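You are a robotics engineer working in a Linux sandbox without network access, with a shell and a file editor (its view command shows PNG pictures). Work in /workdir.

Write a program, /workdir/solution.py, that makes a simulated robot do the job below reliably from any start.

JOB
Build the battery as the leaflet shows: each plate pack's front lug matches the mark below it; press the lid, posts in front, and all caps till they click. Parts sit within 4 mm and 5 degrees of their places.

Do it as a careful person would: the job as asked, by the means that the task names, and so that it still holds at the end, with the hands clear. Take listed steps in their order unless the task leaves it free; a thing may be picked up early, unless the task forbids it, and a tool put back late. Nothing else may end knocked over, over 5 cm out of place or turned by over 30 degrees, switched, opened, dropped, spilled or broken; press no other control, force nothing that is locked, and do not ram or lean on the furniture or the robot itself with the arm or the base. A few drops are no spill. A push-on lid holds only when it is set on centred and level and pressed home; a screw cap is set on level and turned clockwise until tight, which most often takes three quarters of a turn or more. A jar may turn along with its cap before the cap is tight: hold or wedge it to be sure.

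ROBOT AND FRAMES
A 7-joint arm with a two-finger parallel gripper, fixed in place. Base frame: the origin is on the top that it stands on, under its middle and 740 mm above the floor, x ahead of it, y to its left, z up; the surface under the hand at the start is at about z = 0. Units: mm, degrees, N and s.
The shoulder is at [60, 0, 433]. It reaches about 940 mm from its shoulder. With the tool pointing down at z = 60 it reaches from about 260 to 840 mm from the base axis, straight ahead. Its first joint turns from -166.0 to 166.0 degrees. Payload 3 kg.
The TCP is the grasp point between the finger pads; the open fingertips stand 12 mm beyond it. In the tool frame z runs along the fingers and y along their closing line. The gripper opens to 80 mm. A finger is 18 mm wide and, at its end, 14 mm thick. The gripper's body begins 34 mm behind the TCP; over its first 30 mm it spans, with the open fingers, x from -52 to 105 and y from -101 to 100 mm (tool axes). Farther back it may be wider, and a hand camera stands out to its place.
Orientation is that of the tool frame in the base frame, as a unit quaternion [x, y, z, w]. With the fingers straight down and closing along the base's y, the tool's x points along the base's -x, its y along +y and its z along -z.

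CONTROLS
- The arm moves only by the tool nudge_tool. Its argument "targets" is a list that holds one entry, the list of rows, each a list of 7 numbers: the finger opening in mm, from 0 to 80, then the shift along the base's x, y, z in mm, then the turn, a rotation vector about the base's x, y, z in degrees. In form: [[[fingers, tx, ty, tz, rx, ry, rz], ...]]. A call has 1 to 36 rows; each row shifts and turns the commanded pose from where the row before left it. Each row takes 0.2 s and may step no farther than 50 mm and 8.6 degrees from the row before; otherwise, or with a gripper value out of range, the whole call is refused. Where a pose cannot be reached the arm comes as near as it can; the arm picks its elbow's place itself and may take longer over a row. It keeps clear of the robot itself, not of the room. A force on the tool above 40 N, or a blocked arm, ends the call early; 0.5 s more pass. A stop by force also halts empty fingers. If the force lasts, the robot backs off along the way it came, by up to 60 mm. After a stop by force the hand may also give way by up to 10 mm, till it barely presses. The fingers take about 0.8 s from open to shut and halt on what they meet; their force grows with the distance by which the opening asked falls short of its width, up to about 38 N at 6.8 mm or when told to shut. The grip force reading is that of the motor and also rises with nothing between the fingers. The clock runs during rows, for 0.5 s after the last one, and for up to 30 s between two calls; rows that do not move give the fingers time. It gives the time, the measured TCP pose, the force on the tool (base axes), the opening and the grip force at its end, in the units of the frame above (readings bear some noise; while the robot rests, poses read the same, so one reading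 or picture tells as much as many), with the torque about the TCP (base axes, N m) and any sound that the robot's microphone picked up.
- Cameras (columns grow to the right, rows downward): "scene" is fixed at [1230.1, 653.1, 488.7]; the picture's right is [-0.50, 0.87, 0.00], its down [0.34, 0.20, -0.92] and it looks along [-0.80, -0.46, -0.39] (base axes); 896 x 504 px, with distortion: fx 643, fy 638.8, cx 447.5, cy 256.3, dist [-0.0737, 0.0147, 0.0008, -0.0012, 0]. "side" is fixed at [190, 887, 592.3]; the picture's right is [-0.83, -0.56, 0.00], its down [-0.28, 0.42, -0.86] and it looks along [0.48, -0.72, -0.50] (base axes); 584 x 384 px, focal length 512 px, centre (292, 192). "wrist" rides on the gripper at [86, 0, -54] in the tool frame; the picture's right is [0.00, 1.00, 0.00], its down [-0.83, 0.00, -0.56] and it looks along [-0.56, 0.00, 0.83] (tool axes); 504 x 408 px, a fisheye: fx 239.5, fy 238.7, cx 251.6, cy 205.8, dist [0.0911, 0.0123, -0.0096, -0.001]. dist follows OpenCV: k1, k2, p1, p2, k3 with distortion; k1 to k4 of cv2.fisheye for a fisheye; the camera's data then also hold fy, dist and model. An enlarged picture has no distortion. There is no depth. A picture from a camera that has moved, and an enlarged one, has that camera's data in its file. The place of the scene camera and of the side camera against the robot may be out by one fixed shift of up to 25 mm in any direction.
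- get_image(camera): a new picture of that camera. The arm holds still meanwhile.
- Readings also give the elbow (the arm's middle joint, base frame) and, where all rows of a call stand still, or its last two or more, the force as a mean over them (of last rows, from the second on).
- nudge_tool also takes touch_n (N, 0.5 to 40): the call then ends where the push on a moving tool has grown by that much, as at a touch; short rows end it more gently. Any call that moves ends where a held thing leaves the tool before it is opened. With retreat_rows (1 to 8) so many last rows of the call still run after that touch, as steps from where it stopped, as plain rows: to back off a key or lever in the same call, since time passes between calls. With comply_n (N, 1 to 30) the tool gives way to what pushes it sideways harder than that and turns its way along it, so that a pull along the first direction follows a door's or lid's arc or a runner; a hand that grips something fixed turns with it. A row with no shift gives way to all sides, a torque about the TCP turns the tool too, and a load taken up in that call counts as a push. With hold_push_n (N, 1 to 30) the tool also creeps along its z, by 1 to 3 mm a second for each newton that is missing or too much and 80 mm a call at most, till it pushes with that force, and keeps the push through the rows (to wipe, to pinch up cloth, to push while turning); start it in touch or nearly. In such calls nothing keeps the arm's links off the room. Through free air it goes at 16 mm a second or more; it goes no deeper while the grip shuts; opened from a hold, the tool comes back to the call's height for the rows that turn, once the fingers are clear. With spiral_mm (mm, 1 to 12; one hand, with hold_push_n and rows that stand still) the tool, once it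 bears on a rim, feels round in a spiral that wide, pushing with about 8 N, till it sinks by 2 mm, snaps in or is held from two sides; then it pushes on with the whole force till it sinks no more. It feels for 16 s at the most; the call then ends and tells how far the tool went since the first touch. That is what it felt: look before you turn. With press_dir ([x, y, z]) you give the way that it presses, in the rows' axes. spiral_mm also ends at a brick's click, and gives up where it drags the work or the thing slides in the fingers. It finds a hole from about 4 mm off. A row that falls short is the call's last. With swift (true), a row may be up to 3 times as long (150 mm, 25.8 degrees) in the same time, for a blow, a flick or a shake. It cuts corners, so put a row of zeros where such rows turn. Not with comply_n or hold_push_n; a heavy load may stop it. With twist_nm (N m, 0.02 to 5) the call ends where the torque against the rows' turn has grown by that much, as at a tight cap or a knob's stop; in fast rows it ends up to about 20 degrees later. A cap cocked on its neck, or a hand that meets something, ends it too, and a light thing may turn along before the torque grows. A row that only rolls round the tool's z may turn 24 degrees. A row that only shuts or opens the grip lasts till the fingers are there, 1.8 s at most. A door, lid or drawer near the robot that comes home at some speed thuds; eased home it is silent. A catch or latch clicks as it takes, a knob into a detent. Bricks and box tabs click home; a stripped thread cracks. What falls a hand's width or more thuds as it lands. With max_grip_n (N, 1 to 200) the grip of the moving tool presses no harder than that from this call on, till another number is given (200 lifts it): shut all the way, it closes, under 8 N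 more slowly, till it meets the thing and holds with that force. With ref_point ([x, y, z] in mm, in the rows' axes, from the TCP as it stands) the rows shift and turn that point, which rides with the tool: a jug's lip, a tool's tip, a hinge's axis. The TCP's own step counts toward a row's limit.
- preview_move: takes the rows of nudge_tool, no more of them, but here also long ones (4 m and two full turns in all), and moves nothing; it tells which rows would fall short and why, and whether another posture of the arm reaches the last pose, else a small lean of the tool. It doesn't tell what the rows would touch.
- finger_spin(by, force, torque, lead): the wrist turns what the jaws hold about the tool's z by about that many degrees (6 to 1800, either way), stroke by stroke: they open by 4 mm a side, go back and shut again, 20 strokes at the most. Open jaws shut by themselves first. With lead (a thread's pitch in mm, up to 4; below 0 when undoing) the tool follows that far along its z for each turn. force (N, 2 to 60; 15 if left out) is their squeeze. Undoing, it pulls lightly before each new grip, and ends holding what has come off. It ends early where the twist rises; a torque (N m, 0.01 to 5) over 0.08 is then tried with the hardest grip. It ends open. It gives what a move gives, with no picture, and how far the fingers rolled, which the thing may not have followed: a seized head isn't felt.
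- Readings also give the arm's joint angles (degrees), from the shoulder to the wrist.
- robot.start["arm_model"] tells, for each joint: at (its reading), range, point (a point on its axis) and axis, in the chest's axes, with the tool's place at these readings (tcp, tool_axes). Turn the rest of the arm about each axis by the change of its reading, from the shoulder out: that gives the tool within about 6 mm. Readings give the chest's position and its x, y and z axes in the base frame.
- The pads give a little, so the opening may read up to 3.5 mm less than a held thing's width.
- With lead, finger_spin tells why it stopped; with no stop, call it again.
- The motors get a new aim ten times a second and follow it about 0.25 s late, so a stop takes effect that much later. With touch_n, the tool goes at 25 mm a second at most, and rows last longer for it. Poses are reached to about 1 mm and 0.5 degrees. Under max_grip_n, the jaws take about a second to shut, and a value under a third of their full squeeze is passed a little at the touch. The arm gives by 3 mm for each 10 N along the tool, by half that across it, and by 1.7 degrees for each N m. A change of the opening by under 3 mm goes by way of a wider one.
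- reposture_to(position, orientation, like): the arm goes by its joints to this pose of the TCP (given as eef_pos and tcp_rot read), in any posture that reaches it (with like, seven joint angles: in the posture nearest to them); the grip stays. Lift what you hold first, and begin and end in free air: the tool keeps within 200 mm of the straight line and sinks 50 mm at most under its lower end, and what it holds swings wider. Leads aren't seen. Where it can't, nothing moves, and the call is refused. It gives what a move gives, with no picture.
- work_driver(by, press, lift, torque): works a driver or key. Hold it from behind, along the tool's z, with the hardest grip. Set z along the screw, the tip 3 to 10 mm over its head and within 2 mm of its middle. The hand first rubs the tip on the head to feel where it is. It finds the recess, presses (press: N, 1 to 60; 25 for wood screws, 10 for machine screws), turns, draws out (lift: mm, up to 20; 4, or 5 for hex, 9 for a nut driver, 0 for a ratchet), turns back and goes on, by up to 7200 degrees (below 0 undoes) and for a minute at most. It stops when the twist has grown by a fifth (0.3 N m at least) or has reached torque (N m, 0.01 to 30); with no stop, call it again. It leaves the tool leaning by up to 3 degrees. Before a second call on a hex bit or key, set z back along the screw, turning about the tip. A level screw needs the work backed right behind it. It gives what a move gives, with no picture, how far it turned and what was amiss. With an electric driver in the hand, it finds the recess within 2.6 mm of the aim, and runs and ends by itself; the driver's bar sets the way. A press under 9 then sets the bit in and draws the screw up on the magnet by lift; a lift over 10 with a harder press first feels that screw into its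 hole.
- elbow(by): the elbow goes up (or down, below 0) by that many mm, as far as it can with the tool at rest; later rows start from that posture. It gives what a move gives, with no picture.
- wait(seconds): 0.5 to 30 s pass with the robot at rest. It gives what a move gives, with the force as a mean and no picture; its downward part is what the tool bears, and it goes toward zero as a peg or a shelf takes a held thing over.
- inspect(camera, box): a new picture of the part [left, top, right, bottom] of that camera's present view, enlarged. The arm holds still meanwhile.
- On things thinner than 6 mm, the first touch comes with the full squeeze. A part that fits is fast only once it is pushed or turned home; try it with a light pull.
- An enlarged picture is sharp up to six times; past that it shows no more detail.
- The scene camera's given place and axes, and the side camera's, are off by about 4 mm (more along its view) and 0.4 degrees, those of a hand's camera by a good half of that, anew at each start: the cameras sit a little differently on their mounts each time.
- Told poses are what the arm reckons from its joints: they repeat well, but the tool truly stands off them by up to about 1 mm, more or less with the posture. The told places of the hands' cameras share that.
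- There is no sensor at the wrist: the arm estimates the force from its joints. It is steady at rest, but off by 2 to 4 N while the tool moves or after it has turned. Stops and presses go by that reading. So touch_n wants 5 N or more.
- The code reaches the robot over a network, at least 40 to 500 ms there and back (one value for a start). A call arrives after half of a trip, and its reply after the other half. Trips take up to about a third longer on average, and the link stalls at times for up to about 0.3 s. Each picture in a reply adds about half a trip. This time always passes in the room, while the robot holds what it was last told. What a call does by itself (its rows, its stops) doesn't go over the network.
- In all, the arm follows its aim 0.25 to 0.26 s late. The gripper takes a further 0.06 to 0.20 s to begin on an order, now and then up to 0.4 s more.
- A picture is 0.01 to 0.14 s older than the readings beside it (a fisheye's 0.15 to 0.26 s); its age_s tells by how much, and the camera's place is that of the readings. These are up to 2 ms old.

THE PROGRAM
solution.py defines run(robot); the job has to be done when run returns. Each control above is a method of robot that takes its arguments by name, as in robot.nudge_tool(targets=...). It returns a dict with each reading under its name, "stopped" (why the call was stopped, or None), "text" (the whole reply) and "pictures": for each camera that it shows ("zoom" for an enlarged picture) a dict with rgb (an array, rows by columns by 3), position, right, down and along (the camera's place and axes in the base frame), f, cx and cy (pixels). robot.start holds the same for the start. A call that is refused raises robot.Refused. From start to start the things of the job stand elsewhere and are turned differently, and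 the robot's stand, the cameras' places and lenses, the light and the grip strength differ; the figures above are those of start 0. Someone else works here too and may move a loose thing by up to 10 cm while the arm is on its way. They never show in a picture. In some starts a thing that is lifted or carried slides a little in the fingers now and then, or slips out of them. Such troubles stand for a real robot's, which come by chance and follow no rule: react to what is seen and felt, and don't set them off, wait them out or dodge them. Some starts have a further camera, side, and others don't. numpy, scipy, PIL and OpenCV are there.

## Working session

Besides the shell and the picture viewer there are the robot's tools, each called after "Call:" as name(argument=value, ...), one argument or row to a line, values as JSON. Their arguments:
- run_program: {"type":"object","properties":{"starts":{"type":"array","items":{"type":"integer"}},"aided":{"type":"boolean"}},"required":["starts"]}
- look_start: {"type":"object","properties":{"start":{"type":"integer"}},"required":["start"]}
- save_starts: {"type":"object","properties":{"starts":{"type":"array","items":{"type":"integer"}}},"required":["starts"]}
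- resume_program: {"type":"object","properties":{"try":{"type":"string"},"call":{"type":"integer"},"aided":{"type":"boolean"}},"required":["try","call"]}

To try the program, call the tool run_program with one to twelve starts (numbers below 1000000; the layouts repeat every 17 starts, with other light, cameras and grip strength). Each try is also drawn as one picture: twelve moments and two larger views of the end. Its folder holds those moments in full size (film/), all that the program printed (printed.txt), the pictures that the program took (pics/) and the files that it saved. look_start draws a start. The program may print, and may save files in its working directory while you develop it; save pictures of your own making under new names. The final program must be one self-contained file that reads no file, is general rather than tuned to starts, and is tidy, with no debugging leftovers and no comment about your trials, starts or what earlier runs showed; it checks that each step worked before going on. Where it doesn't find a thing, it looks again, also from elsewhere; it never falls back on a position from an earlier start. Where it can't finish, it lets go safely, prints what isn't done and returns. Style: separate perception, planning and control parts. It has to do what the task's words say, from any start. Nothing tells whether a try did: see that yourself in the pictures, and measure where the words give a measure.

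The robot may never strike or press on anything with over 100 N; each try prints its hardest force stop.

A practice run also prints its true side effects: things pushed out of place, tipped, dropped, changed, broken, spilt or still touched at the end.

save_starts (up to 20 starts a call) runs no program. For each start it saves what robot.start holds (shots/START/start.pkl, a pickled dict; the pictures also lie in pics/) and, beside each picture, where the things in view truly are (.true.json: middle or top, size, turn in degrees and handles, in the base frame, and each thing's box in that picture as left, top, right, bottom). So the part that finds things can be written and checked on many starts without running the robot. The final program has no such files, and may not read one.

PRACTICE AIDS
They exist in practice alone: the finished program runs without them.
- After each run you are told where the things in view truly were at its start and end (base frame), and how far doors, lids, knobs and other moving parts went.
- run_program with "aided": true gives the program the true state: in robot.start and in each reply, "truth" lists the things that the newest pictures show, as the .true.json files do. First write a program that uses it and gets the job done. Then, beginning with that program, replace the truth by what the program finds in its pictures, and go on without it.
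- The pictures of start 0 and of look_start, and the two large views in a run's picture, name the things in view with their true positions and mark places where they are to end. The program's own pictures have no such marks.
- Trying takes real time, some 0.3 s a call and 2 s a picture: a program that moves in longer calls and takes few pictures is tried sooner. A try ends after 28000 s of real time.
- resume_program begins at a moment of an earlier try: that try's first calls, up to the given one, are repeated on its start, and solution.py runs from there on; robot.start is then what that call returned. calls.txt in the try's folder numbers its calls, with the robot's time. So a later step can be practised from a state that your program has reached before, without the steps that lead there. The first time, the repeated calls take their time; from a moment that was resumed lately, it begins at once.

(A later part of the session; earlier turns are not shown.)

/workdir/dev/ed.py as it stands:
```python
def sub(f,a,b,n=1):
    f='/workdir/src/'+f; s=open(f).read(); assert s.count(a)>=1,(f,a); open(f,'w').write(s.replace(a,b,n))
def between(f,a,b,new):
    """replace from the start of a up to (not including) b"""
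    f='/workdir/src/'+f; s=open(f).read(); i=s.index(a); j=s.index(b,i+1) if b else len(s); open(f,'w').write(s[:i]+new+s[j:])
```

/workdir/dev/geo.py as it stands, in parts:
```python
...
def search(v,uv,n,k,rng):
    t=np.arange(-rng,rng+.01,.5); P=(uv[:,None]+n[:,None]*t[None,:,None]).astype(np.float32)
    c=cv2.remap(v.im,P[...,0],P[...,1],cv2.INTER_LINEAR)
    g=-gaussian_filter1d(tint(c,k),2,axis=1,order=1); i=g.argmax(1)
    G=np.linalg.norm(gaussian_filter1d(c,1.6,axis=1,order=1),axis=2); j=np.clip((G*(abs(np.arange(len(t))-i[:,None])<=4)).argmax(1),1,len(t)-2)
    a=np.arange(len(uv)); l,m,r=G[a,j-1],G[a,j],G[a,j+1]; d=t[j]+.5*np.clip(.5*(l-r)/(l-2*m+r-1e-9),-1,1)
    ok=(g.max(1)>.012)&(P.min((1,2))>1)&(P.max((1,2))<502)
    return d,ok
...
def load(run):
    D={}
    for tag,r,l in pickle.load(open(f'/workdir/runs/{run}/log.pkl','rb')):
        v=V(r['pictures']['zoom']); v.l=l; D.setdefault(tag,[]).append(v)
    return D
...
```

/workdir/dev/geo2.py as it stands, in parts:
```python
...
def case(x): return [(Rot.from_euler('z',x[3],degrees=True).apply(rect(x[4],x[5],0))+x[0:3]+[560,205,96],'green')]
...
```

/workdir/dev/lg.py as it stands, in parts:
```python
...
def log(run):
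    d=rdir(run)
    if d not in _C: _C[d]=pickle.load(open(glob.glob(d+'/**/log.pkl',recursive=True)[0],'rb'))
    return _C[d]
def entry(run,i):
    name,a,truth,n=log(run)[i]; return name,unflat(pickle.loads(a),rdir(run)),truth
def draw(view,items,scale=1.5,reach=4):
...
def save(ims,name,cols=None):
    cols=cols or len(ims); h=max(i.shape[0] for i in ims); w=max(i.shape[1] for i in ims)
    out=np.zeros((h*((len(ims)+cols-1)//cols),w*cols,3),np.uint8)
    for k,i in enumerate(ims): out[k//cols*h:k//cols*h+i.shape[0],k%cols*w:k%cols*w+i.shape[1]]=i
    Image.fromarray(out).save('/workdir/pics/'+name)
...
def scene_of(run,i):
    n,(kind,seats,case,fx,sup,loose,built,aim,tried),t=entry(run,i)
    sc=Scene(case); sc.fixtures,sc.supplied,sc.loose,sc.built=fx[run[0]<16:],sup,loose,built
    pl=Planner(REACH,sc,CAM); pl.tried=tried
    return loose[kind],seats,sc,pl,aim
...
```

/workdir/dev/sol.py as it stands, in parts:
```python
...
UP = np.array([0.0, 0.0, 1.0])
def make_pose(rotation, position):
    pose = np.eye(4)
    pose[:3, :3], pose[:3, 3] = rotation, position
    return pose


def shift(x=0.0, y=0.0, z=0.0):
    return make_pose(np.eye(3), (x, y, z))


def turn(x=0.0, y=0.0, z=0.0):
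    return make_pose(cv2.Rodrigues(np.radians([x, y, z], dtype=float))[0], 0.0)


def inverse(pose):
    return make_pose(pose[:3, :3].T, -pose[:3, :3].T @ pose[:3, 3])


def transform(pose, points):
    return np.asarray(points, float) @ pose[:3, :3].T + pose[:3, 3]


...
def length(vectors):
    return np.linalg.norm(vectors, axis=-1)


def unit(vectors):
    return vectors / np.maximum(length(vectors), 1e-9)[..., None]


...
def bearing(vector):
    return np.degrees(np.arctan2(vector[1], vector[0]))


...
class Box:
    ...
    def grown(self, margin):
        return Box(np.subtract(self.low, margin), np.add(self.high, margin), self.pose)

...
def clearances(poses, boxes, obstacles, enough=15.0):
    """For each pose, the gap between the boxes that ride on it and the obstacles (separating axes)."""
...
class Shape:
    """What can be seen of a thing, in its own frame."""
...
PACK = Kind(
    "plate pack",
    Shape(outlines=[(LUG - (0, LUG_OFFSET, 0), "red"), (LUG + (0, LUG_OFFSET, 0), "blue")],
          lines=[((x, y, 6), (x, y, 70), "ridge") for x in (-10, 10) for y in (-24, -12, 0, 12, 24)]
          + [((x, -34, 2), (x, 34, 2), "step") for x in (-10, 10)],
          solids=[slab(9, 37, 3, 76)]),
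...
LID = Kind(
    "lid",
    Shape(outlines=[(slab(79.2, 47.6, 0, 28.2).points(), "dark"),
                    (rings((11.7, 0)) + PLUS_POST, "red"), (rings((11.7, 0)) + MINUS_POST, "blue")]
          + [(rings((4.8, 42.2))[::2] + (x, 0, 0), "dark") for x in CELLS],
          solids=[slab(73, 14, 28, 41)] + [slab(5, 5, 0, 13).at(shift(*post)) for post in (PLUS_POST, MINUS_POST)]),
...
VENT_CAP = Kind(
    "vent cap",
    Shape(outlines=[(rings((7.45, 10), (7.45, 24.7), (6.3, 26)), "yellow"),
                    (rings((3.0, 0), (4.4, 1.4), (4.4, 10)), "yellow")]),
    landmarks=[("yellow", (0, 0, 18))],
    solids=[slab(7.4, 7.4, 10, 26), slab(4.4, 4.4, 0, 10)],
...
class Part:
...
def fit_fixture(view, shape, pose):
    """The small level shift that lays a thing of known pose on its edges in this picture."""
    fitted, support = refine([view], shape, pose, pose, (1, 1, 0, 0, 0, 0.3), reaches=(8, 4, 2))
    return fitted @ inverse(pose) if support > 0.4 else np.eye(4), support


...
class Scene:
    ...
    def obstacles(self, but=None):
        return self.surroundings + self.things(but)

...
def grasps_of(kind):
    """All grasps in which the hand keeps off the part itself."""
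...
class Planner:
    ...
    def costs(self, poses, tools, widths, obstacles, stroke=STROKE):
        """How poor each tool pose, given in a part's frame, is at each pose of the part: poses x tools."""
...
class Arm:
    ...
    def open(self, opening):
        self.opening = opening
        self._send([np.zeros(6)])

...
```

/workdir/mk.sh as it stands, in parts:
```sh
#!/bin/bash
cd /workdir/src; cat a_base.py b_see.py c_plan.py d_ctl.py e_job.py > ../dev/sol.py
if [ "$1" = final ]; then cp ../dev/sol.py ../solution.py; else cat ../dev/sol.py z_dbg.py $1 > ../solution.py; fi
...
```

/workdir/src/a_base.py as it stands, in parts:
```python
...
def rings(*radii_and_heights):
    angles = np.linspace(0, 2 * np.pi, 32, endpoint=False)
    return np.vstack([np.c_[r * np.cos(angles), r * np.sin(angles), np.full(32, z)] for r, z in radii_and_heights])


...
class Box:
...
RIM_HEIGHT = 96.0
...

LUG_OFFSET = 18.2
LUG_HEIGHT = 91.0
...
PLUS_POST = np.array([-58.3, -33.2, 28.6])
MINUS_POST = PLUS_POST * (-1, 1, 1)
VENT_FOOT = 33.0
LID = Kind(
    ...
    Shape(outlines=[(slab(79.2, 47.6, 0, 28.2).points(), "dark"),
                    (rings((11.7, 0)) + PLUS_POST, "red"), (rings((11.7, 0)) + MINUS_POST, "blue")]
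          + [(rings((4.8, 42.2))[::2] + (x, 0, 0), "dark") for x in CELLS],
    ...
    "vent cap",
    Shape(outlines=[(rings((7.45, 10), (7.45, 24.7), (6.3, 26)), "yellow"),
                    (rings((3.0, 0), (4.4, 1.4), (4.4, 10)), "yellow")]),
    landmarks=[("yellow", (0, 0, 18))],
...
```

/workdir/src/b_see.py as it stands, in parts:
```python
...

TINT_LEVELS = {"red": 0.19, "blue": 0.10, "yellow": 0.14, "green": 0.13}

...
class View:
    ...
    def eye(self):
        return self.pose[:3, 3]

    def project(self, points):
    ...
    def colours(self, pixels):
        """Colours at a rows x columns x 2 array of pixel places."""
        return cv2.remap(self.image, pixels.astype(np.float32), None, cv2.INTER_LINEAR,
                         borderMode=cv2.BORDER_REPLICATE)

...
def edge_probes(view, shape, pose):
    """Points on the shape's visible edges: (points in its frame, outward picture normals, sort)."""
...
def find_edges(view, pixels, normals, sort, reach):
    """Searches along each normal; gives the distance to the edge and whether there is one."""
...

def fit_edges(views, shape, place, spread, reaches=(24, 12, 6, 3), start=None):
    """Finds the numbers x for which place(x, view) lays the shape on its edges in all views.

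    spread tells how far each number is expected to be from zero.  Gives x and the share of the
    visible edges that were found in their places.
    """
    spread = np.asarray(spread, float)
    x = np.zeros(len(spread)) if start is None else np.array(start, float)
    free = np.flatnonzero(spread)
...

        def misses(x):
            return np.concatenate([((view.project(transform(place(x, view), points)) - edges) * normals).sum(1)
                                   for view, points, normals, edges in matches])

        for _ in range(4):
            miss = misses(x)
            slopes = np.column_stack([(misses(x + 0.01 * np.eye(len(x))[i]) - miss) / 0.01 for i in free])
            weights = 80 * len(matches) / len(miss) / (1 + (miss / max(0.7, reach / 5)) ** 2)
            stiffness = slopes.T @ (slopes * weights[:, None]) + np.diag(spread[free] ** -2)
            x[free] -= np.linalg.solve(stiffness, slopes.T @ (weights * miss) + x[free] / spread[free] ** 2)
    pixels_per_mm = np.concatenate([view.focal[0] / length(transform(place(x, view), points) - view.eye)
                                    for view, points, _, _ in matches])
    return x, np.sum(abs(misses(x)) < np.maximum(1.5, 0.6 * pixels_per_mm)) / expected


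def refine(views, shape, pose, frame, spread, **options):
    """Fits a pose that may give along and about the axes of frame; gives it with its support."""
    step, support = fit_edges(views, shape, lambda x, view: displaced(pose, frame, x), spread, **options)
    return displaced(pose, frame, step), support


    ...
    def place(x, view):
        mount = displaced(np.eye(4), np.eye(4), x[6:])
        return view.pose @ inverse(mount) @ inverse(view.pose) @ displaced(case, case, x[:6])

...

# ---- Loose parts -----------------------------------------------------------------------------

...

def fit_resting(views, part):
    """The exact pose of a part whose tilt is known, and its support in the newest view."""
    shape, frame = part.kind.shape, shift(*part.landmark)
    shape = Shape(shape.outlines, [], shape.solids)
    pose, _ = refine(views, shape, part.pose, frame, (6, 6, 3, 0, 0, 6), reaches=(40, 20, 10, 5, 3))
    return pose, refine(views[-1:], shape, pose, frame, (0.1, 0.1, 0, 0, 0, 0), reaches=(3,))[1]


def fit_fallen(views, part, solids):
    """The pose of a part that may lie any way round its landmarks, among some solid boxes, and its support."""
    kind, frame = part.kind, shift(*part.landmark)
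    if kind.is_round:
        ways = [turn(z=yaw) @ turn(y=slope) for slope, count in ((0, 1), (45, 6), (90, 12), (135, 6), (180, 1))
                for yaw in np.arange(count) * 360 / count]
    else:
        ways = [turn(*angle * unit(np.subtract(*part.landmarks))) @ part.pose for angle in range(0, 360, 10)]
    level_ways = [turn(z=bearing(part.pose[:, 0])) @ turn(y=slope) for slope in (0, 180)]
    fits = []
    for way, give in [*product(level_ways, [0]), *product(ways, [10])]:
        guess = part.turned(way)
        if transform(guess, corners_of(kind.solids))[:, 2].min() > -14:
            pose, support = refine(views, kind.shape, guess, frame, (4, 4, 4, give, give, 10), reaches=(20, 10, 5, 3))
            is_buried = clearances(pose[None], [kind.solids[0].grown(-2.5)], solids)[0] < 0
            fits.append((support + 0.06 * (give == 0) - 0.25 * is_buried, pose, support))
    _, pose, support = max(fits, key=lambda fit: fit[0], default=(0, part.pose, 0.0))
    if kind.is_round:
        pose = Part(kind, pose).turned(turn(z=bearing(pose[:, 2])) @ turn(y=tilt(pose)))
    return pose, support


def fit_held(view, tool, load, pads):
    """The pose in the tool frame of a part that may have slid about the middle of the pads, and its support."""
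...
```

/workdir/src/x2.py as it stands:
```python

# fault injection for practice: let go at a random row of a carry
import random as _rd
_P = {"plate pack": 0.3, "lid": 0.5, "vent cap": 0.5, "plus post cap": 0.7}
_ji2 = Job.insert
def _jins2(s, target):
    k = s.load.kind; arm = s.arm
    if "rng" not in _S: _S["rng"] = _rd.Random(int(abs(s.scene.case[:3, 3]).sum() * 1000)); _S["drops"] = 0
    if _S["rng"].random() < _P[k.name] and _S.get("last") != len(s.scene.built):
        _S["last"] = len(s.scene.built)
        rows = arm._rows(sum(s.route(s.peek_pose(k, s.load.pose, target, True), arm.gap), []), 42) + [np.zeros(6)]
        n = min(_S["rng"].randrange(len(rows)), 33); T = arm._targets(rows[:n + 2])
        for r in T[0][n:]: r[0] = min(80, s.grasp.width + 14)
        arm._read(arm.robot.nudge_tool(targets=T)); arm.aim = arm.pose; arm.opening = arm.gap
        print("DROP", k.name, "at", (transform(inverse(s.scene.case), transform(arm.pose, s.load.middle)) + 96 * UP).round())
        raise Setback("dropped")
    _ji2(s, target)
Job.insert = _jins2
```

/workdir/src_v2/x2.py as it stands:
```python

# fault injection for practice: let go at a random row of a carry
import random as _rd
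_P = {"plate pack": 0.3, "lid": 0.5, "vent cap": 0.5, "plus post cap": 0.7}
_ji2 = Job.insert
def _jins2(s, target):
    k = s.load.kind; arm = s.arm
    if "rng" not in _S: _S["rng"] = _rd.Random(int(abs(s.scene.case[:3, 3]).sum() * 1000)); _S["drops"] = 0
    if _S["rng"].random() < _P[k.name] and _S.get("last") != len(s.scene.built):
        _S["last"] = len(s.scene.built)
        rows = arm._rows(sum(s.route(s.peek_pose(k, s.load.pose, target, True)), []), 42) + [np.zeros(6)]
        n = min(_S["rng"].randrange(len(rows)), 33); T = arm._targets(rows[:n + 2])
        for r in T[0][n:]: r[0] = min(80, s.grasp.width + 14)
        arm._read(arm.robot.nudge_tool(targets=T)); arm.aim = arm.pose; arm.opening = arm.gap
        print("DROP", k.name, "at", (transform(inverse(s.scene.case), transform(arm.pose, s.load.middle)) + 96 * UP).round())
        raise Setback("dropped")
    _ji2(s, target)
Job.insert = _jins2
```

```bash
cd /workdir; grep -v aimerr runs/020*/printed.txt | sed -E 's/ q\[[^]]*\] e\[[^]]*\]//; s/ +$//' | cut -c1-130 | grep -B2 PACK | grep -v "200\.\|199\.\|^--"
```

```text
  #1 t303.0 wait n0 [607.8, 121.8, 205.8] F[-1.2, 0.2, -0.2] g79.9/0.0
PACK [490.0, 105.0, 10.0] 90.7
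  #9 t313.7 nudge n8 [492.6, 77.4, 31.3] F[-0.2, 2.2, 20.6] g59.8/0.4
PACK [491.0, 77.0, 10.0] 89.5
  #16 t323.5 nudge n9 [492.6, 78.9, 31.6] F[-0.8, 2.7, 19.2] g59.8/0.0
PACK [491.0, 73.0, 10.0] 93.8
  #23 t333.3 nudge n7 [516.9, 74.2, 32.3] F[-6.3, 1.3, 21.2] g0.0/22.6
PACK [516.0, 74.0, 10.0] 93.9
  #30 t342.8 nudge n9 [519.5, 74.2, 32.0] F[0.0, -1.3, 19.4] g0.0/22.8
PACK [516.0, 75.0, 10.0] 93.1
  #37 t352.9 nudge n9 [500.4, 75.7, 31.9] F[4.7, 0.7, 17.5] g39.8/0.1
PACK [513.0, 74.0, 10.0] 88.8
```

```bash
cd /workdir; cat > dev/t2.py <<'EOF'
from lg import *
import time
p,seats,sc,pl,aim=scene_of((16,8),7)
C=sc.case@shift(z=-96)
packs=sorted([q for q in sc.loose if q.kind is PACK],key=lambda q:transform(inverse(C),q.middle)[0])
p=packs[2]
G=grasps_of(PACK); takes=np.array([g.take for g in G]); W=np.array([g.width for g in G]); own=np.array([g.cost for g in G])
obs=sc.obstacles(p)
xs=np.arange(-150,151,10); ys=np.arange(140,-121,-10)
out=[[] for y in ys]
for yaw in (0,30,60,90,-30,-60,-90):
    base=turn(z=yaw)@turn(y=90)@shift(z=-50.6)
    poses=np.array([C@shift(x,y,10.1)@base for y in ys for x in xs])
    free=clearances(poses,[s.grown(-1) for s in PACK.solids],obs)>0
    ok=np.zeros(len(poses),bool); m=((C@base)@takes)[:,2,2]<-.35
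    idx=np.flatnonzero(free&(np.repeat(ys,len(xs))>50))
    ok[idx]=np.isfinite(pl.costs(poses[idx],takes[m],W[m],obs).min(1))
    S=np.where(ok,'+',np.where(free,'.',' ')).reshape(len(ys),-1)
    for o,r in zip(out,S): o.append(''.join(r)[4:-4])
for y,o in zip(ys,out):
    if y>80: print(f'{y:4d}','|'.join(o))
EOF
cd dev; time python3 t2.py; cd ..; python3 - <<'EOF'
import json,glob,numpy as np
for s in range(20):
    T={}
    for f in glob.glob(f'/workdir/shots/{s}/pics/*.true.json'):
        d=json.load(open(f)); d=d if isinstance(d,list) else d.get('things',d)
        for t in d: T[t['name']]=t
    if 'leaflet' in T and 'battery case' in T:
        c,l=T['battery case'],T['leaflet']; a=np.radians(c['yaw']); R=np.array([[np.cos(a),np.sin(a)],[-np.sin(a),np.cos(a)]])
        print(s,(R@(np.array(l['centre'][:2])-c['centre'][:2])).round(),(l['yaw']-c['yaw']+180)%360-180,l['size'] if s<3 else '',end='; ')
EOF
```

```text
0 [ 89. 311.] -13.0 [420.0, 193.0, 265.0]; 7 [-106.  279.] -2.0 ; 12 [-90. 355.] -2.0 ; 16 [ 51. 329.] -2.0 ; 18 [-101.  346.] 6.0 ; 19 [-39. 350.] -4.0 ; Traceback (most recent call last):
  File "/workdir/dev/t2.py", line 3, in <module>
    p,seats,sc,pl,aim=scene_of((16,8),7)
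                      ~~~~~~~~^^^^^^^^^^
  File "/workdir/dev/lg.py", line 44, in scene_of
    n,(kind,seats,case,fx,sup,loose,built,aim,tried),t=entry(run,i)
      ^^^^^^^^^^^^^^^^^^^^^^^^^^^^^^^^^^^^^^^^^^^^^^
ValueError: not enough values to unpack (expected 9, got 3)

real	0m0.937s
user	0m0.893s
sys	0m0.155s
```

```bash
cd /workdir/dev; i=$(grep -m1 -o "CHOSE\[[0-9]*" ../runs/016_start8/printed.txt | tr -dc 0-9); sed -i "s/(16,8),7)/(16,8),$i)/" t2.py; time python3 t2.py
```

```text
Traceback (most recent call last):
  File "/workdir/dev/t2.py", line 17, in <module>
    ok[idx]=np.isfinite(pl.costs(poses[idx],takes[m],W[m],obs).min(1))
                        ~~~~~~~~^^^^^^^^^^^^^^^^^^^^^^^^^^^^^^
  File "/workdir/dev/sol.py", line 1118, in costs
    return cost.reshape(len(poses), -1)
           ~~~~~~~~~~~~^^^^^^^^^^^^^^^^
ValueError: cannot reshape array of size 0 into shape (0,newaxis)

real	0m2.229s
user	0m2.017s
sys	0m0.362s
```

```bash
cd /workdir/dev; sed -i 's/    ok\[idx\]=/    if len(idx): ok[idx]=/; s/^obs=sc.obstacles(p)/sc.surroundings[1]=Box((-500, 0, 0), (500, 400, 300)).at(sc.case @ shift(0, int(sys.argv[1]), -RIM_HEIGHT) @ turn(x=-25)); obs=sc.obstacles(p)/; s/for s in PACK.solids\],obs)/for s in PACK.solids],obs[2:])/' t2.py; time python3 t2.py 168; python3 t2.py 220
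```

```text
 140    .................   |    ................   |   ..................  | ..................... |    ................   |   ..................  | .++.................. 
 130    .................   |    ................   |   ..................  | ..................... |    ................   |   ..................  | .++.................. 
 120    .................   |    ................   |   ..................  | ..................... |    ................   |   ..................  | .++.................. 
 110    .................   |                       |                       | .+................... |    ................   |   ..................  | .++.................. 
 100    .................   |                       |                       |                       |                       |                       |                       
  90                        |                       |                       |                       |                       |                       |                       
 140    .................   |    ...........++...   |   ++++++++++++++....  | +++++++++++++++++++++ |    ................   |   +++++++++++++++...  | ++++++++++++++++++... 
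 130    ...............+.   |    ........+++++...   |   +++++++++++++++...  | +++++++++++++++++++++ |    ................   |   +++++.............  | ++++++++++++++++++... 
 120    ...............+.   |    ........++++++..   |   +++++++++++++++...  | +++++++++++++++++++++ |    ................   |   +++...............  | ++++++++++++++++++... 
 110    ...............+.   |                       |                       | +++++++++++++++++++++ |    ................   |   ..................  | .++.................. 
 100    ...............+.   |                       |                       |                       |                       |                       |                       
  90                        |                       |                       |                       |                       |                       |                       
real	0m6.222s
user	0m5.164s
sys	0m1.072s
```

View /workdir/start0/pics/000_scene.png

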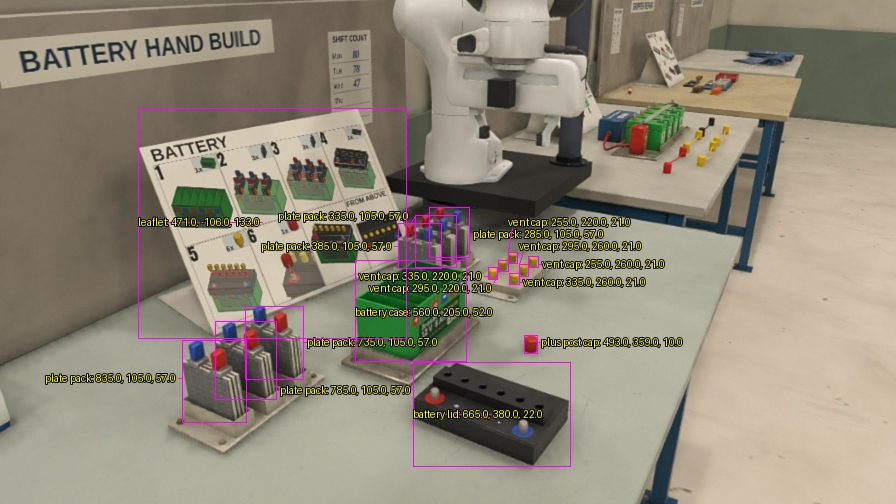

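```bash
cd /workdir; cat > dev/e5.py <<'EOF'
from ed import *
between('b_see.py','def fit_edges','def refine','''def fit_edges(views, shape, place, spread, reaches=(24, 12, 6, 3)):
    """Finds the numbers x for which place(x, view) lays the shape on its edges in all views.

    spread tells how far each number is expected to be from zero.  Blur makes outlines seem a little
    wider or narrower than they are; that is fitted along.  Gives x and the share of the visible edges
    that were found in their places.
    """
    x, free = np.zeros(len(spread)), np.flatnonzero(spread)
    prior = np.append(np.take(spread, free), EDGE_BIAS) ** -2.0
    for reach in reaches:
        matches, is_outline, expected = [], [], 0
        for view in views:
            found = []
            for points, normals, sort in edge_probes(view, shape, place(x, view)):
                pixels = view.project(transform(place(x, view), points))
                distances, seen = find_edges(view, pixels, normals, sort, reach)
                found.append(np.c_[points, normals, pixels + normals * distances[:, None]][seen])
                is_outline += [sort in TINT_LEVELS] * seen.sum()
                expected += len(points)
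            if sum(map(len, found)):
                matches.append((view, *np.split(np.vstack(found), [3, 5], axis=1)))
        if len(is_outline) < 8:
            return x, 0.0

        def misses(x):
            return np.concatenate([((view.project(transform(place(x, view), points)) - edges) * normals).sum(1)
                                   for view, points, normals, edges in matches])

        for _ in range(4):
            miss = misses(x)
            slopes = np.column_stack([(misses(x + 0.01 * np.eye(len(x))[i]) - miss) / 0.01 for i in free] + [is_outline])
            weights = WEIGHT * len(matches) / len(miss) / (1 + (miss / max(0.7, reach / 5)) ** 2)
            stiffness = slopes.T @ (slopes * weights[:, None]) + np.diag(prior)
            x[free] -= np.linalg.solve(stiffness, slopes.T @ (weights * miss) + prior * np.append(x[free], 0))[:-1]
    pixels_per_mm = np.concatenate([view.focal[0] / length(transform(place(x, view), points) - view.eye)
                                    for view, points, _, _ in matches])
    return x, np.sum(abs(misses(x)) < np.maximum(1.5, 0.6 * pixels_per_mm)) / expected


''')
sub('b_see.py','TINT_LEVELS = {','WEIGHT = 80\nEDGE_BIAS = 0.6      # pixels\nTINT_LEVELS = {')
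between('b_see.py','def fit_resting','def fit_fallen','''def fit_resting(views, part, rise=0):
    """The exact pose of a part of known tilt whose height may be off by a rise, and its support in the newest view."""
    shape, frame = part.kind.shape, shift(*part.landmark)
    shape = Shape(shape.outlines, [], shape.solids)
    spin = 0 if part.kind.is_round and abs(part.pose[2, 2]) > 0.9 else 6
    pose, _ = refine(views, shape, part.pose, frame, (6, 6, rise, 0, 0, spin), reaches=(40, 20, 10, 5, 3))
    return pose, refine(views[-1:], shape, pose, frame, (0.3, 0.3, 0, 0, 0, 0), reaches=(6, 3))[1]


''')
EOF
cd dev; python3 e5.py; cd ..; ./mk.sh x2.py; cat > dev/t3.py <<'EOF'
from lg import *
import re,collections
NM={"lid":"battery lid"}
R=collections.defaultdict(list)
for f in sorted(glob.glob('/workdir/runs/01[3-6]*/printed.txt')):
  r,st=map(int,re.search(r'(\d+)_start(\d+)',f).groups()); cnt=collections.Counter()
  for l in open(f):
    if l.startswith('fit_held'):
        i=int(re.search(r'\[(\d+)\]',l)[1])
        n,(view,tool,load,pads),t=entry((r,st),i); k=load.kind
        cnt[k]+=1
        if cnt[k]>5: continue
        c=np.array(min((q['centre'] for q in t if q['name']==NM.get(k.name,k.name)),key=lambda c:length(c-tool[:3,3])))
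        for b in (0.001,0.6,1.5):
            sol.EDGE_BIAS=b
            good=Part(k,inverse(tool)@shift(*(c-transform(tool,load.middle))*(0,0,1))@tool@load.pose)
            pose,s=fit_held(view,tool,good,pads)
            R[k.name,b].append(np.r_[(transform(tool,Part(k,pose).middle)-c)@tool[:3,:3],s])
for k,v in sorted(R.items()): v=np.array(v); print(k,len(v),v.mean(0),v.std(0),abs(v).max(0))
EOF
cd dev; python3 t3.py
```

```text
('lid', 0.001) 6 [ 0.09  0.39 -0.27  0.9 ] [0.6  0.62 0.27 0.03] [1.03 1.51 0.63 0.94]
('lid', 0.6) 6 [ 0.09  0.4  -0.27  0.9 ] [0.6  0.62 0.27 0.03] [1.04 1.52 0.65 0.94]
('lid', 1.5) 6 [ 0.1   0.39 -0.27  0.9 ] [0.6  0.62 0.27 0.03] [1.04 1.52 0.65 0.94]
('plate pack', 0.001) 66 [-0.13  0.17 -0.17  0.93] [0.59 0.62 0.41 0.02] [1.62 1.71 1.14 0.99]
('plate pack', 0.6) 66 [-0.12  0.17 -0.18  0.93] [0.59 0.62 0.42 0.02] [1.7  1.72 1.21 0.97]
('plate pack', 1.5) 66 [-0.12  0.17 -0.18  0.93] [0.6  0.62 0.43 0.02] [1.72 1.72 1.24 0.98]
('plus post cap', 0.001) 4 [ 0.58  0.19 -0.26  0.98] [0.78 1.31 0.32 0.02] [1.48 1.8  0.69 1.  ]
('plus post cap', 0.6) 4 [ 0.27  0.18 -0.05  0.98] [0.7  1.32 0.34 0.02] [1.05 1.8  0.45 1.  ]
('plus post cap', 1.5) 4 [0.04 0.14 0.12 0.98] [0.75 1.37 0.38 0.02] [1.06 1.81 0.64 1.  ]
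('vent cap', 0.001) 24 [ 1.14  0.25 -1.07  0.99] [0.82 0.72 0.59 0.03] [2.61 1.42 2.55 1.  ]
('vent cap', 0.6) 24 [ 0.95  0.25 -0.96  0.99] [0.74 0.73 0.54 0.03] [2.26 1.44 2.06 1.  ]
('vent cap', 1.5) 24 [ 0.72  0.24 -0.8   0.99] [0.82 0.73 0.55 0.03] [2.56 1.44 1.55 1.  ]
```

```bash
cd /workdir; cat > dev/t4.py <<'EOF'
from lg import *
import re,collections
D=[]
for f in sorted(glob.glob('/workdir/runs/01[3-6]*/printed.txt')):
  r,st=map(int,re.search(r'(\d+)_start(\d+)',f).groups()); cnt=0
  for l in open(f):
    if l.startswith('fit_held') and 'vent cap' in l and cnt<4:
        n,(view,tool,load,pads),t=entry((r,st),int(re.search(r'\[(\d+)\]',l)[1]))
        if tool[2,2]>-.98: continue
        cnt+=1
        c=np.array(min((q['centre'] for q in t if q['name']=='vent cap'),key=lambda c:length(c-tool[:3,3])))
        D.append((st,view,tool,load,pads,c))
res=collections.defaultdict(list); ims=[]
for st,view,tool,load,pads,c in D:
    pose=shift(*c-13*UP); z=unit(c-view.eye); y=tool[:3,1]; x=unit(np.cross(y,z)); fr=make_pose(np.c_[x,np.cross(z,x),z],c)
    pose,s=refine([view],VENT_CAP.shape,pose,fr,(3,3,0,0,0,0),reaches=(12,6,4))
    for pts,nor,sort in edge_probes(view,VENT_CAP.shape,pose):
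        d,ok=find_edges(view,view.project(transform(pose,pts)),nor,sort,4); mm=d*length(c-view.eye)/view.focal[0]
        for p,n,m,o in zip(pts,nor,mm,ok):
            if o: res['head' if length(p[:2])>5 else 'stem','side' if abs(n[0])>.9 else 'up' if n[1]<-.8 else 'down' if n[1]>.8 else 'diag'].append(m)
for k,v in res.items(): print(k,len(v),np.median(v).round(2),np.std(v).round(2))
print(len(D),view.focal[0]/length(c-view.eye))
EOF
cd dev; python3 t4.py
```

```text
('head', 'diag') 83 0.18 0.17
('head', 'down') 163 0.09 0.08
('head', 'up') 54 0.26 0.08
('stem', 'side') 100 0.12 0.21
('stem', 'diag') 83 -0.04 0.11
('stem', 'up') 171 0.26 0.18
('head', 'side') 1 -0.02 0.0
18 8.536636359529037
```

```bash
cd /workdir; cat > dev/e6.py <<'EOF'
from ed import *
sub('a_base.py','rings((7.45, 10), (7.45, 24.7), (6.3, 26))','rings((7.6, 10), (7.6, 24.6), (6.4, 26))')
sub('a_base.py','rings((3.0, 0), (4.4, 1.4), (4.4, 10))','rings((3.4, 0), (4.5, 2), (4.5, 10))')
EOF
cd dev; python3 e6.py; cd ..; ./mk.sh x2.py; cd dev; python3 t4.py; cat > t3.py <<'EOF'
from lg import *
import re,collections
R=collections.defaultdict(list)
for f in sorted(glob.glob('/workdir/runs/01[3-6]*/printed.txt')):
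  r,st=map(int,re.search(r'(\d+)_start(\d+)',f).groups()); cnt=0
  for l in open(f):
    if l.startswith('fit_held') and ' cap ' in l:
        i=int(re.search(r'\[(\d+)\]',l)[1])
        n,(view,tool,load,pads),t=entry((r,st),i); k=load.kind
        if log((r,st))[i+1][0]!='fit_fixture' or tool[2,2]>-.98: continue
        cnt+=1
        if cnt>7: continue
        c=np.array(min((q['centre'] for q in t if q['name']==k.name),key=lambda c:length(c-tool[:3,3])))
        L=np.array([q['centre'] for q in t if q['name']=='battery lid'][0])
        n,(v2,shape,lp),_=entry((r,st),i+1)
        for b,w in ((0.001,80),(1,80),(1,20),(1,6)):
            sol.EDGE_BIAS=b; sol.WEIGHT=w
            good=Part(k,inverse(tool)@shift(*(c-transform(tool,load.middle))*(.7,.7,1))@tool@load.pose)
            pose,s=fit_held(view,tool,good,pads); e=(transform(tool,Part(k,pose).middle)-c)@tool[:3,:3]
            m,s2=fit_fixture(v2,shape,lp); e2=((m@lp)[:3,3]-L)@tool[:3,:3]
            R[b,w].append(np.r_[e,e2[:2],(e-e2)[:2],s2])
            if w==20 and cnt<3: print(r,st,R[b,w][-1])
for k,v in sorted(R.items()): v=np.array(v); print(k,len(v),v.mean(0),v.std(0),abs(v).max(0)[5:7])
EOF
python3 t3.py
```

```text
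('head', 'down') 162 0.07 0.1
('head', 'diag') 74 0.07 0.17
('head', 'up') 53 0.13 0.07
('stem', 'side') 81 0.05 0.18
('stem', 'diag') 119 0.07 0.1
('stem', 'up') 149 0.05 0.11
18 8.536636359529037
14 4 [ 0.85  1.4  -0.31 -0.01  0.88  0.86  0.52  0.69]
14 4 [ 0.28  0.79 -0.13 -0.21  1.25  0.49 -0.46  0.78]
15 15 [-0.19  1.14 -0.57 -0.13  0.45 -0.06  0.68  0.81]
15 15 [ 0.21  0.81 -0.16 -0.11  0.7   0.32  0.11  0.79]
16 10 [-0.01 -0.09 -0.81 -0.79 -0.34  0.78  0.26  0.84]
16 10 [ 0.07 -0.81 -0.39 -3.07  0.01  3.14 -0.82  0.94]
16 7 [-0.04 -0.47 -0.91 -0.24  0.55  0.2  -1.02  0.79]
16 7 [ 0.38  0.12 -0.72 -0.3   0.63  0.68 -0.52  0.78]
16 9 [-0.25 -0.41 -0.49 -1.22 -0.15  0.97 -0.26  0.69]
16 9 [-0.05 -0.52 -0.37 -1.34 -0.19  1.3  -0.33  0.67]
(0.001, 80) 28 [ 0.52  0.22 -0.61 -0.77  0.51  1.29 -0.29  0.83] [0.54 0.71 0.33 1.12 0.56 1.33 0.52 0.08] [4.26 1.26]
(1, 6) 28 [ 0.13  0.18 -0.33 -0.68  0.46  0.8  -0.28  0.81] [0.42 0.63 0.34 1.11 0.56 1.26 0.42 0.1 ] [3.9  1.16]
(1, 20) 28 [ 0.21  0.21 -0.38 -0.76  0.52  0.97 -0.31  0.82] [0.4  0.68 0.33 1.13 0.55 1.25 0.49 0.09] [4.15 1.23]
(1, 80) 28 [ 0.31  0.22 -0.46 -0.77  0.52  1.08 -0.3   0.83] [0.43 0.71 0.34 1.12 0.55 1.18 0.51 0.08] [4.32 1.21]
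```

```bash
cd /workdir/dev; cat > t4.py <<'EOF'
from lg import *
import re,collections
sol.EDGE_BIAS=1; sol.WEIGHT=20
O=LID.shape.outlines; ims=[]
for f in sorted(glob.glob('/workdir/runs/01[3-6]*/printed.txt')):
  r,st=map(int,re.search(r'(\d+)_start(\d+)',f).groups()); cnt=0
  for l in open(f):
    if l.startswith('fit_held') and ' cap ' in l:
        i=int(re.search(r'\[(\d+)\]',l)[1])
        n,(view,tool,load,pads),t=entry((r,st),i); k=load.kind
        if log((r,st))[i+1][0]!='fit_fixture' or tool[2,2]>-.98: continue
        cnt+=1
        if cnt>4: continue
        L=np.array([q['centre'] for q in t if q['name']=='battery lid'][0])
        n,(v2,shape,lp),_=entry((r,st),i+1); out=[]
        for o in (O,O[:1],O[1:3],O[3:]):
            p,s=refine([v2],Shape(o,[],shape.solids),lp,lp,(2,2,0,0,0,0),reaches=(12,8,4,2)); out.append(f"{(((p[:3,3]-L)@tool[:3,:3])[:2]).round(1)} {s:.2f}")
        print(r,st,i,round(bearing((inverse(lp)@tool)[:,0])),*out,sep=' | ')
        if (st,cnt) in ((10,2),(9,2),(4,1)): ims.append(draw(v2,[(shape,fit_fixture(v2,shape,lp)[0]@lp)],1.1))
save(ims,'v1.png')
EOF
python3 t4.py
```

```text
14 | 4 | 53 | 30 | [-0.1  1. ] 0.70 | [-0.2  1.1] 0.73 | [-1.  1.] 0.89 | [0.2 0.9] 1.00
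14 | 4 | 58 | 30 | [-0.3  1.3] 0.78 | [-0.4  1.4] 0.68 | [-0.9  1.3] 0.86 | [-0.1  1.1] 1.00
14 | 4 | 60 | 30 | [-0.5  1.1] 0.78 | [-0.5  1.2] 0.70 | [-1.1  1.1] 0.75 | [-0.1  0.9] 1.00
14 | 4 | 65 | 30 | [-0.2  1.1] 0.82 | [0.4 1.4] 0.60 | [-0.4  1.2] 1.00 | [0.3 0.9] 1.00
15 | 15 | 67 | -150 | [-0.2  0.4] 0.82 | [0.1 0.4] 0.92 | [-0.5  0.3] 0.68 | [-0.3  0.5] 0.86
15 | 15 | 72 | -150 | [-0.1  0.7] 0.78 | [0.2 0.7] 0.68 | [-0.4  0.7] 0.75 | [-0.1  0.7] 0.95
15 | 15 | 77 | -150 | [-0.5  0.8] 0.97 | [-1.1  0.4] 1.00 | [-0.9  0.4] 1.00 | [-0.2  1. ] 0.98
15 | 15 | 82 | -150 | [-0.3  1. ] 1.00 | [-0.6  0.8] 1.00 | [-0.6  0.8] 1.00 | [-0.1  1.2] 1.00
16 | 10 | 70 | 0 | [-0.8 -0.4] 0.84 | [-0.8 -0.1] 0.75 | [-1.7  0. ] 1.00 | [-0.8 -0.4] 1.00
16 | 10 | 133 | 0 | [-3.1  0.1] 0.92 | [-3.8  0. ] 1.00 | [-3.2  0.1] 1.00 | [-2.4 -0.2] 1.00
16 | 7 | 92 | 30 | [-0.3  0.6] 0.79 | [-0.3  0.7] 0.68 | [-0.9  0.6] 1.00 | [-0.1  0.3] 1.00
16 | 7 | 94 | 30 | [-0.4  0.7] 0.77 | [-0.4  0.8] 0.64 | [-0.9  0.7] 1.00 | [-0.2  0.3] 1.00
16 | 7 | 110 | 30 | [-0.7  1. ] 0.76 | [-0.3  1.2] 0.57 | [-0.8  1.1] 1.00 | [-0.3  0.5] 1.00
16 | 7 | 112 | 30 | [-1.3  1. ] 0.75 | [-1.8  0.7] 0.62 | [-1.4  1.1] 1.00 | [-0.9  0.5] 1.00
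16 | 9 | 58 | 30 | [-1.3 -0. ] 0.70 | [-1.6  0.4] 0.82 | [-2.4  0.1] 0.80 | [-1.  -0.1] 1.00
16 | 9 | 60 | 30 | [-1.4 -0.1] 0.69 | [-1.8  0.4] 0.78 | [-2.5  0.1] 0.77 | [-1.1 -0.1] 1.00
16 | 9 | 62 | 29 | [-1.6 -0.1] 0.69 | [-1.9  0.3] 0.78 | [-2.6  0.1] 0.81 | [-1.3 -0.2] 1.00
16 | 9 | 70 | 30 | [-1.3 -0.2] 0.70 | [-1.6  0.2] 0.80 | [-2.4  0. ] 0.83 | [-1.  -0.2] 1.00
```

View /workdir/pics/v1.png

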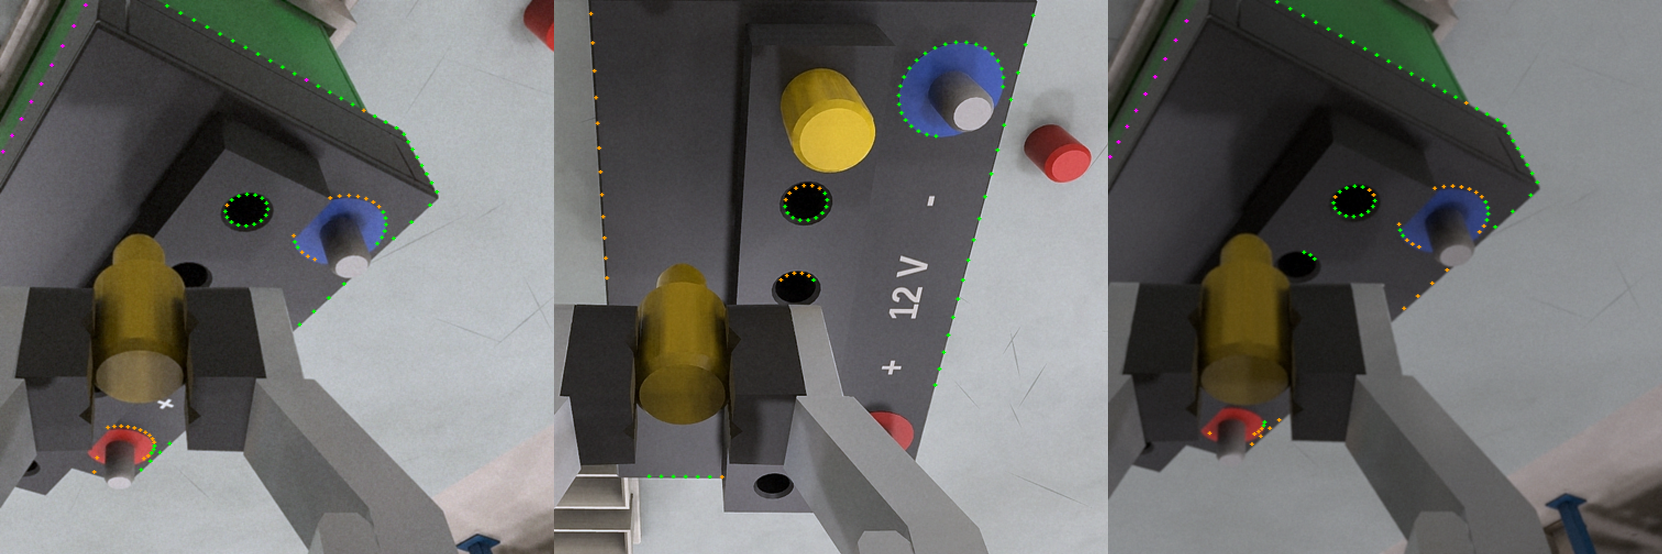

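```bash
cd /workdir; grep -B4 -A5 "fit_held\[133\]" runs/016_start10/printed.txt | sed -E 's/ e\[[^]]*\]//; s/ true yaw.*//' | cut -c1-180; grep "fit_resting.* lid" runs/016_start10/printed.txt | tail -1 | cut -c1-150; grep -c fit_fixture runs/016_start10/printed.txt;  grep "fit_fixture" runs/016_start10/printed.txt | cut -d' ' -f1,5- | tail -9
```

```text
  #661 t1110.8 nudge n1 [120.9, -245.8, 33.4] F[-0.2, -0.1, -0.7] g13.9/32.1 q[-66, 37, -14, 163, -29, -14, 18]   
  #662 t1112.8 nudge n7 [120.4, -245.3, 65.6] F[0.4, 0.5, 0.0] g13.9/32.1 q[-68, 28, -13, 167, -30, -9, 17] held [-0.2  0.2 12.7] tilt 0  
  #663 t1116.2 nudge n14 [78.1, -474.0, 185.0] F[-0.7, 0.0, -0.7] g13.9/31.8 q[-102, 17, 14, 137, -8, 32, 8] held [-0.4  0.  12. ] tilt 1  
  #664 t1117.5 repos n0 [77.7, -473.8, 184.7] F[-0.2, 0.1, -0.7] g13.9/32.1 q[-83, 17, -3, 137, 1, 33, 1] held [-0.9  0.4 12.7] tilt 0  
fit_held[133] @665 (0.0s) support 1.00 slide [ 1.3  -0.5  -1.12 -0.07 -1.81 -0.01] vent cap mid [  77.2 -472.1  173.3] yaw -90.1 tilt 1.5 | ERR [-0.8  0.9  1.3]
fit_fixture[134] @665 (0.0s) support 0.92 moved [-0.11 -1.15 -0.06]
  #666 t1118.8 nudge n3 [105.6, -476.2, 184.4] F[0.3, -0.5, 0.2] g13.9/32.4 q[-81, 18, -2, 135, 2, 35, 3] held [-0.7  0.5 12.4] tilt 2  
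  #667 t1120.3 nudge n5 [105.5, -476.2, 161.2] F[-0.3, -0.3, 0.4] g13.9/31.9 q[-81, 21, -2, 134, 2, 32, 3] held [-0.7  0.6 12.2] tilt 2  
  #668 t1122.2 nudge n6 [105.0, -475.2, 148.9] F[-0.8, 1.5, 0.0] g13.9/31.9 q[-81, 23, -2, 134, 3, 31, 3] held [-0.8  0.1 12.9] tilt 2 stopped in row 6: TOUCH {'heard': 'snap'}
  #669 t1123.5 nudge n3 [105.1, -475.2, 148.9] F[-1.0, 1.4, -0.4] g13.9/32.0 q[-81, 23, -2, 134, 3, 31, 3]   
fit_resting[61] @272 (0.2s) views 2 support 0.89 lid mid [ 104.8 -510.9  112.2] yaw 89.6 tilt 0.0 | ERR [-0.2 -0.9  0.2] true yaw 90.0 tilt 0
10
fit_fixture[19] 1.00 moved [-0.34 -0.56  0.07]
fit_fixture[24] 1.00 moved [-0.05 -0.28 -0.01]
fit_fixture[32] 0.98 moved [-0.81 -1.1   0.01]
fit_fixture[37] 1.00 moved [-0.35 -0.29  0.04]
fit_fixture[42] 0.80 moved [-0.38 -0.09  0.12]
fit_fixture[60] 0.00 moved [0. 0. 0.]
fit_fixture[71] 0.84 moved [-0.33 -0.74 -0.04]
fit_fixture[134] 0.92 moved [-0.11 -1.15 -0.06]
fit_fixture[151] 0.85 moved [ 0.44 -0.39  0.18]
```

```bash
cd /workdir; cat > dev/e7.py <<'EOF'
from ed import *
sub('b_see.py','WEIGHT = 80\nEDGE_BIAS = 0.6 ','EDGE_BIAS = 1.0 ')
sub('b_see.py','WEIGHT * len','80 * len')
sub('a_base.py','(rings((11.7, 0)) + PLUS_POST, "red"), (rings((11.7, 0)) + MINUS_POST, "blue")]','(POST_RING + PLUS_POST, "red"), (POST_RING + MINUS_POST, "blue")]')
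sub('a_base.py','VENT_FOOT =','POST_RING = rings((12.0, -0.8), (12.0, 0))\nVENT_FOOT =')
sub('a_base.py','LUG_OFFSET = ','''# The leaflet's board leans back; its origin is on its lower edge.
LEAFLET_LEAN = 35.0
LEAFLET_ROOM = Box((-500, -6, 0), (500, 400, 340))

LUG_OFFSET = ''')
sub('b_see.py','''# ---- Loose parts''','''def locate_leaflet(views, case):
    """The pose of the board behind the case: the plane on which the pictures agree best.  None if they do not."""
    sheet = np.array([[(x, 0, z) for x in range(-150, 151, 3)] for z in range(12, 170, 3)], float)

    def agreement(pose):
        points = transform(pose, sheet.reshape(-1, 3))
        prints = [np.log(view.colours(view.project(points).reshape(len(sheet), -1, 2)) + 30) for view in views]
        details = unit(np.array([(cv2.blur(image, (3, 3)) - cv2.blur(image, (13, 13))).ravel() for image in prints]))
        return np.sort(np.triu(details @ details.T, 1).ravel())[-3:].mean()

    poses = [case @ shift(0, y, -RIM_HEIGHT) @ turn(z=yaw) @ turn(x=-LEAFLET_LEAN)
             for y, yaw in product(range(140, 330, 4), range(-20, 21, 2))]
    best = max(poses, key=agreement)
    return best, agreement(best)


# ---- Loose parts''')
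EOF
cd dev; python3 e7.py; cd ..; ./mk.sh x2.py; cd dev; cat > t4.py <<'EOF'
from lg import *
import re,time
seen=set()
for f in sorted(glob.glob('/workdir/runs/01[3-6]*/printed.txt')):
  r,st=map(int,re.search(r'(\d+)_start(\d+)',f).groups())
  if st in seen: continue
  try: LG=log((r,st))
  except Exception: continue
  I=[i for i,e in enumerate(LG) if e[0]=='spot_parts']
  if not I: continue
  seen.add(st)
  n,a,t=entry((r,st),I[0]); views,case=a[:2]; t0=time.time()
  p,s=locate_leaflet(views,case); q=inverse(case)@p
  T=[x for e in LG for x in e[2] if x['name']=='leaflet']
  print(st,q[1,3].round(),round(bearing(q[:,0])),round(s,2),round(time.time()-t0,1),(transform(inverse(p),T[0]['centre']).round(),round((T[0]['yaw']-bearing(p[:,0])+180)%360-180),T[0]['size']) if T else '')
EOF
python3 t4.py
```

```text
13 232.0 2 0.79 4.6 (array([ 73.,  14., 172.]), 0, [420.0, 193.0, 265.0])
4 196.0 -6 0.68 4.4 (array([-24.,  11., 170.]), 1, [420.0, 193.0, 265.0])
10 188.0 -10 0.77 4.7 (array([-142.,    9.,  169.]), 2, [420.0, 193.0, 265.0])
14 212.0 -6 0.71 4.9 (array([-60.,  12., 170.]), 0, [420.0, 193.0, 265.0])
15 200.0 -8 0.85 4.7 (array([ -8.,  12., 171.]), -2, [420.0, 193.0, 265.0])
3 240.0 -2 0.72 3.6 (array([-91.,  14., 172.]), 0, [420.0, 193.0, 265.0])
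7 168.0 0 0.69 4.0 (array([-105.,   14.,  172.]), -2, [420.0, 193.0, 265.0])
8 240.0 4 0.6 3.0 (array([ 28.,  14., 172.]), -1, [420.0, 193.0, 265.0])
9 180.0 4 0.73 3.8 (array([ 72.,   9., 169.]), -2, [420.0, 193.0, 265.0])
```

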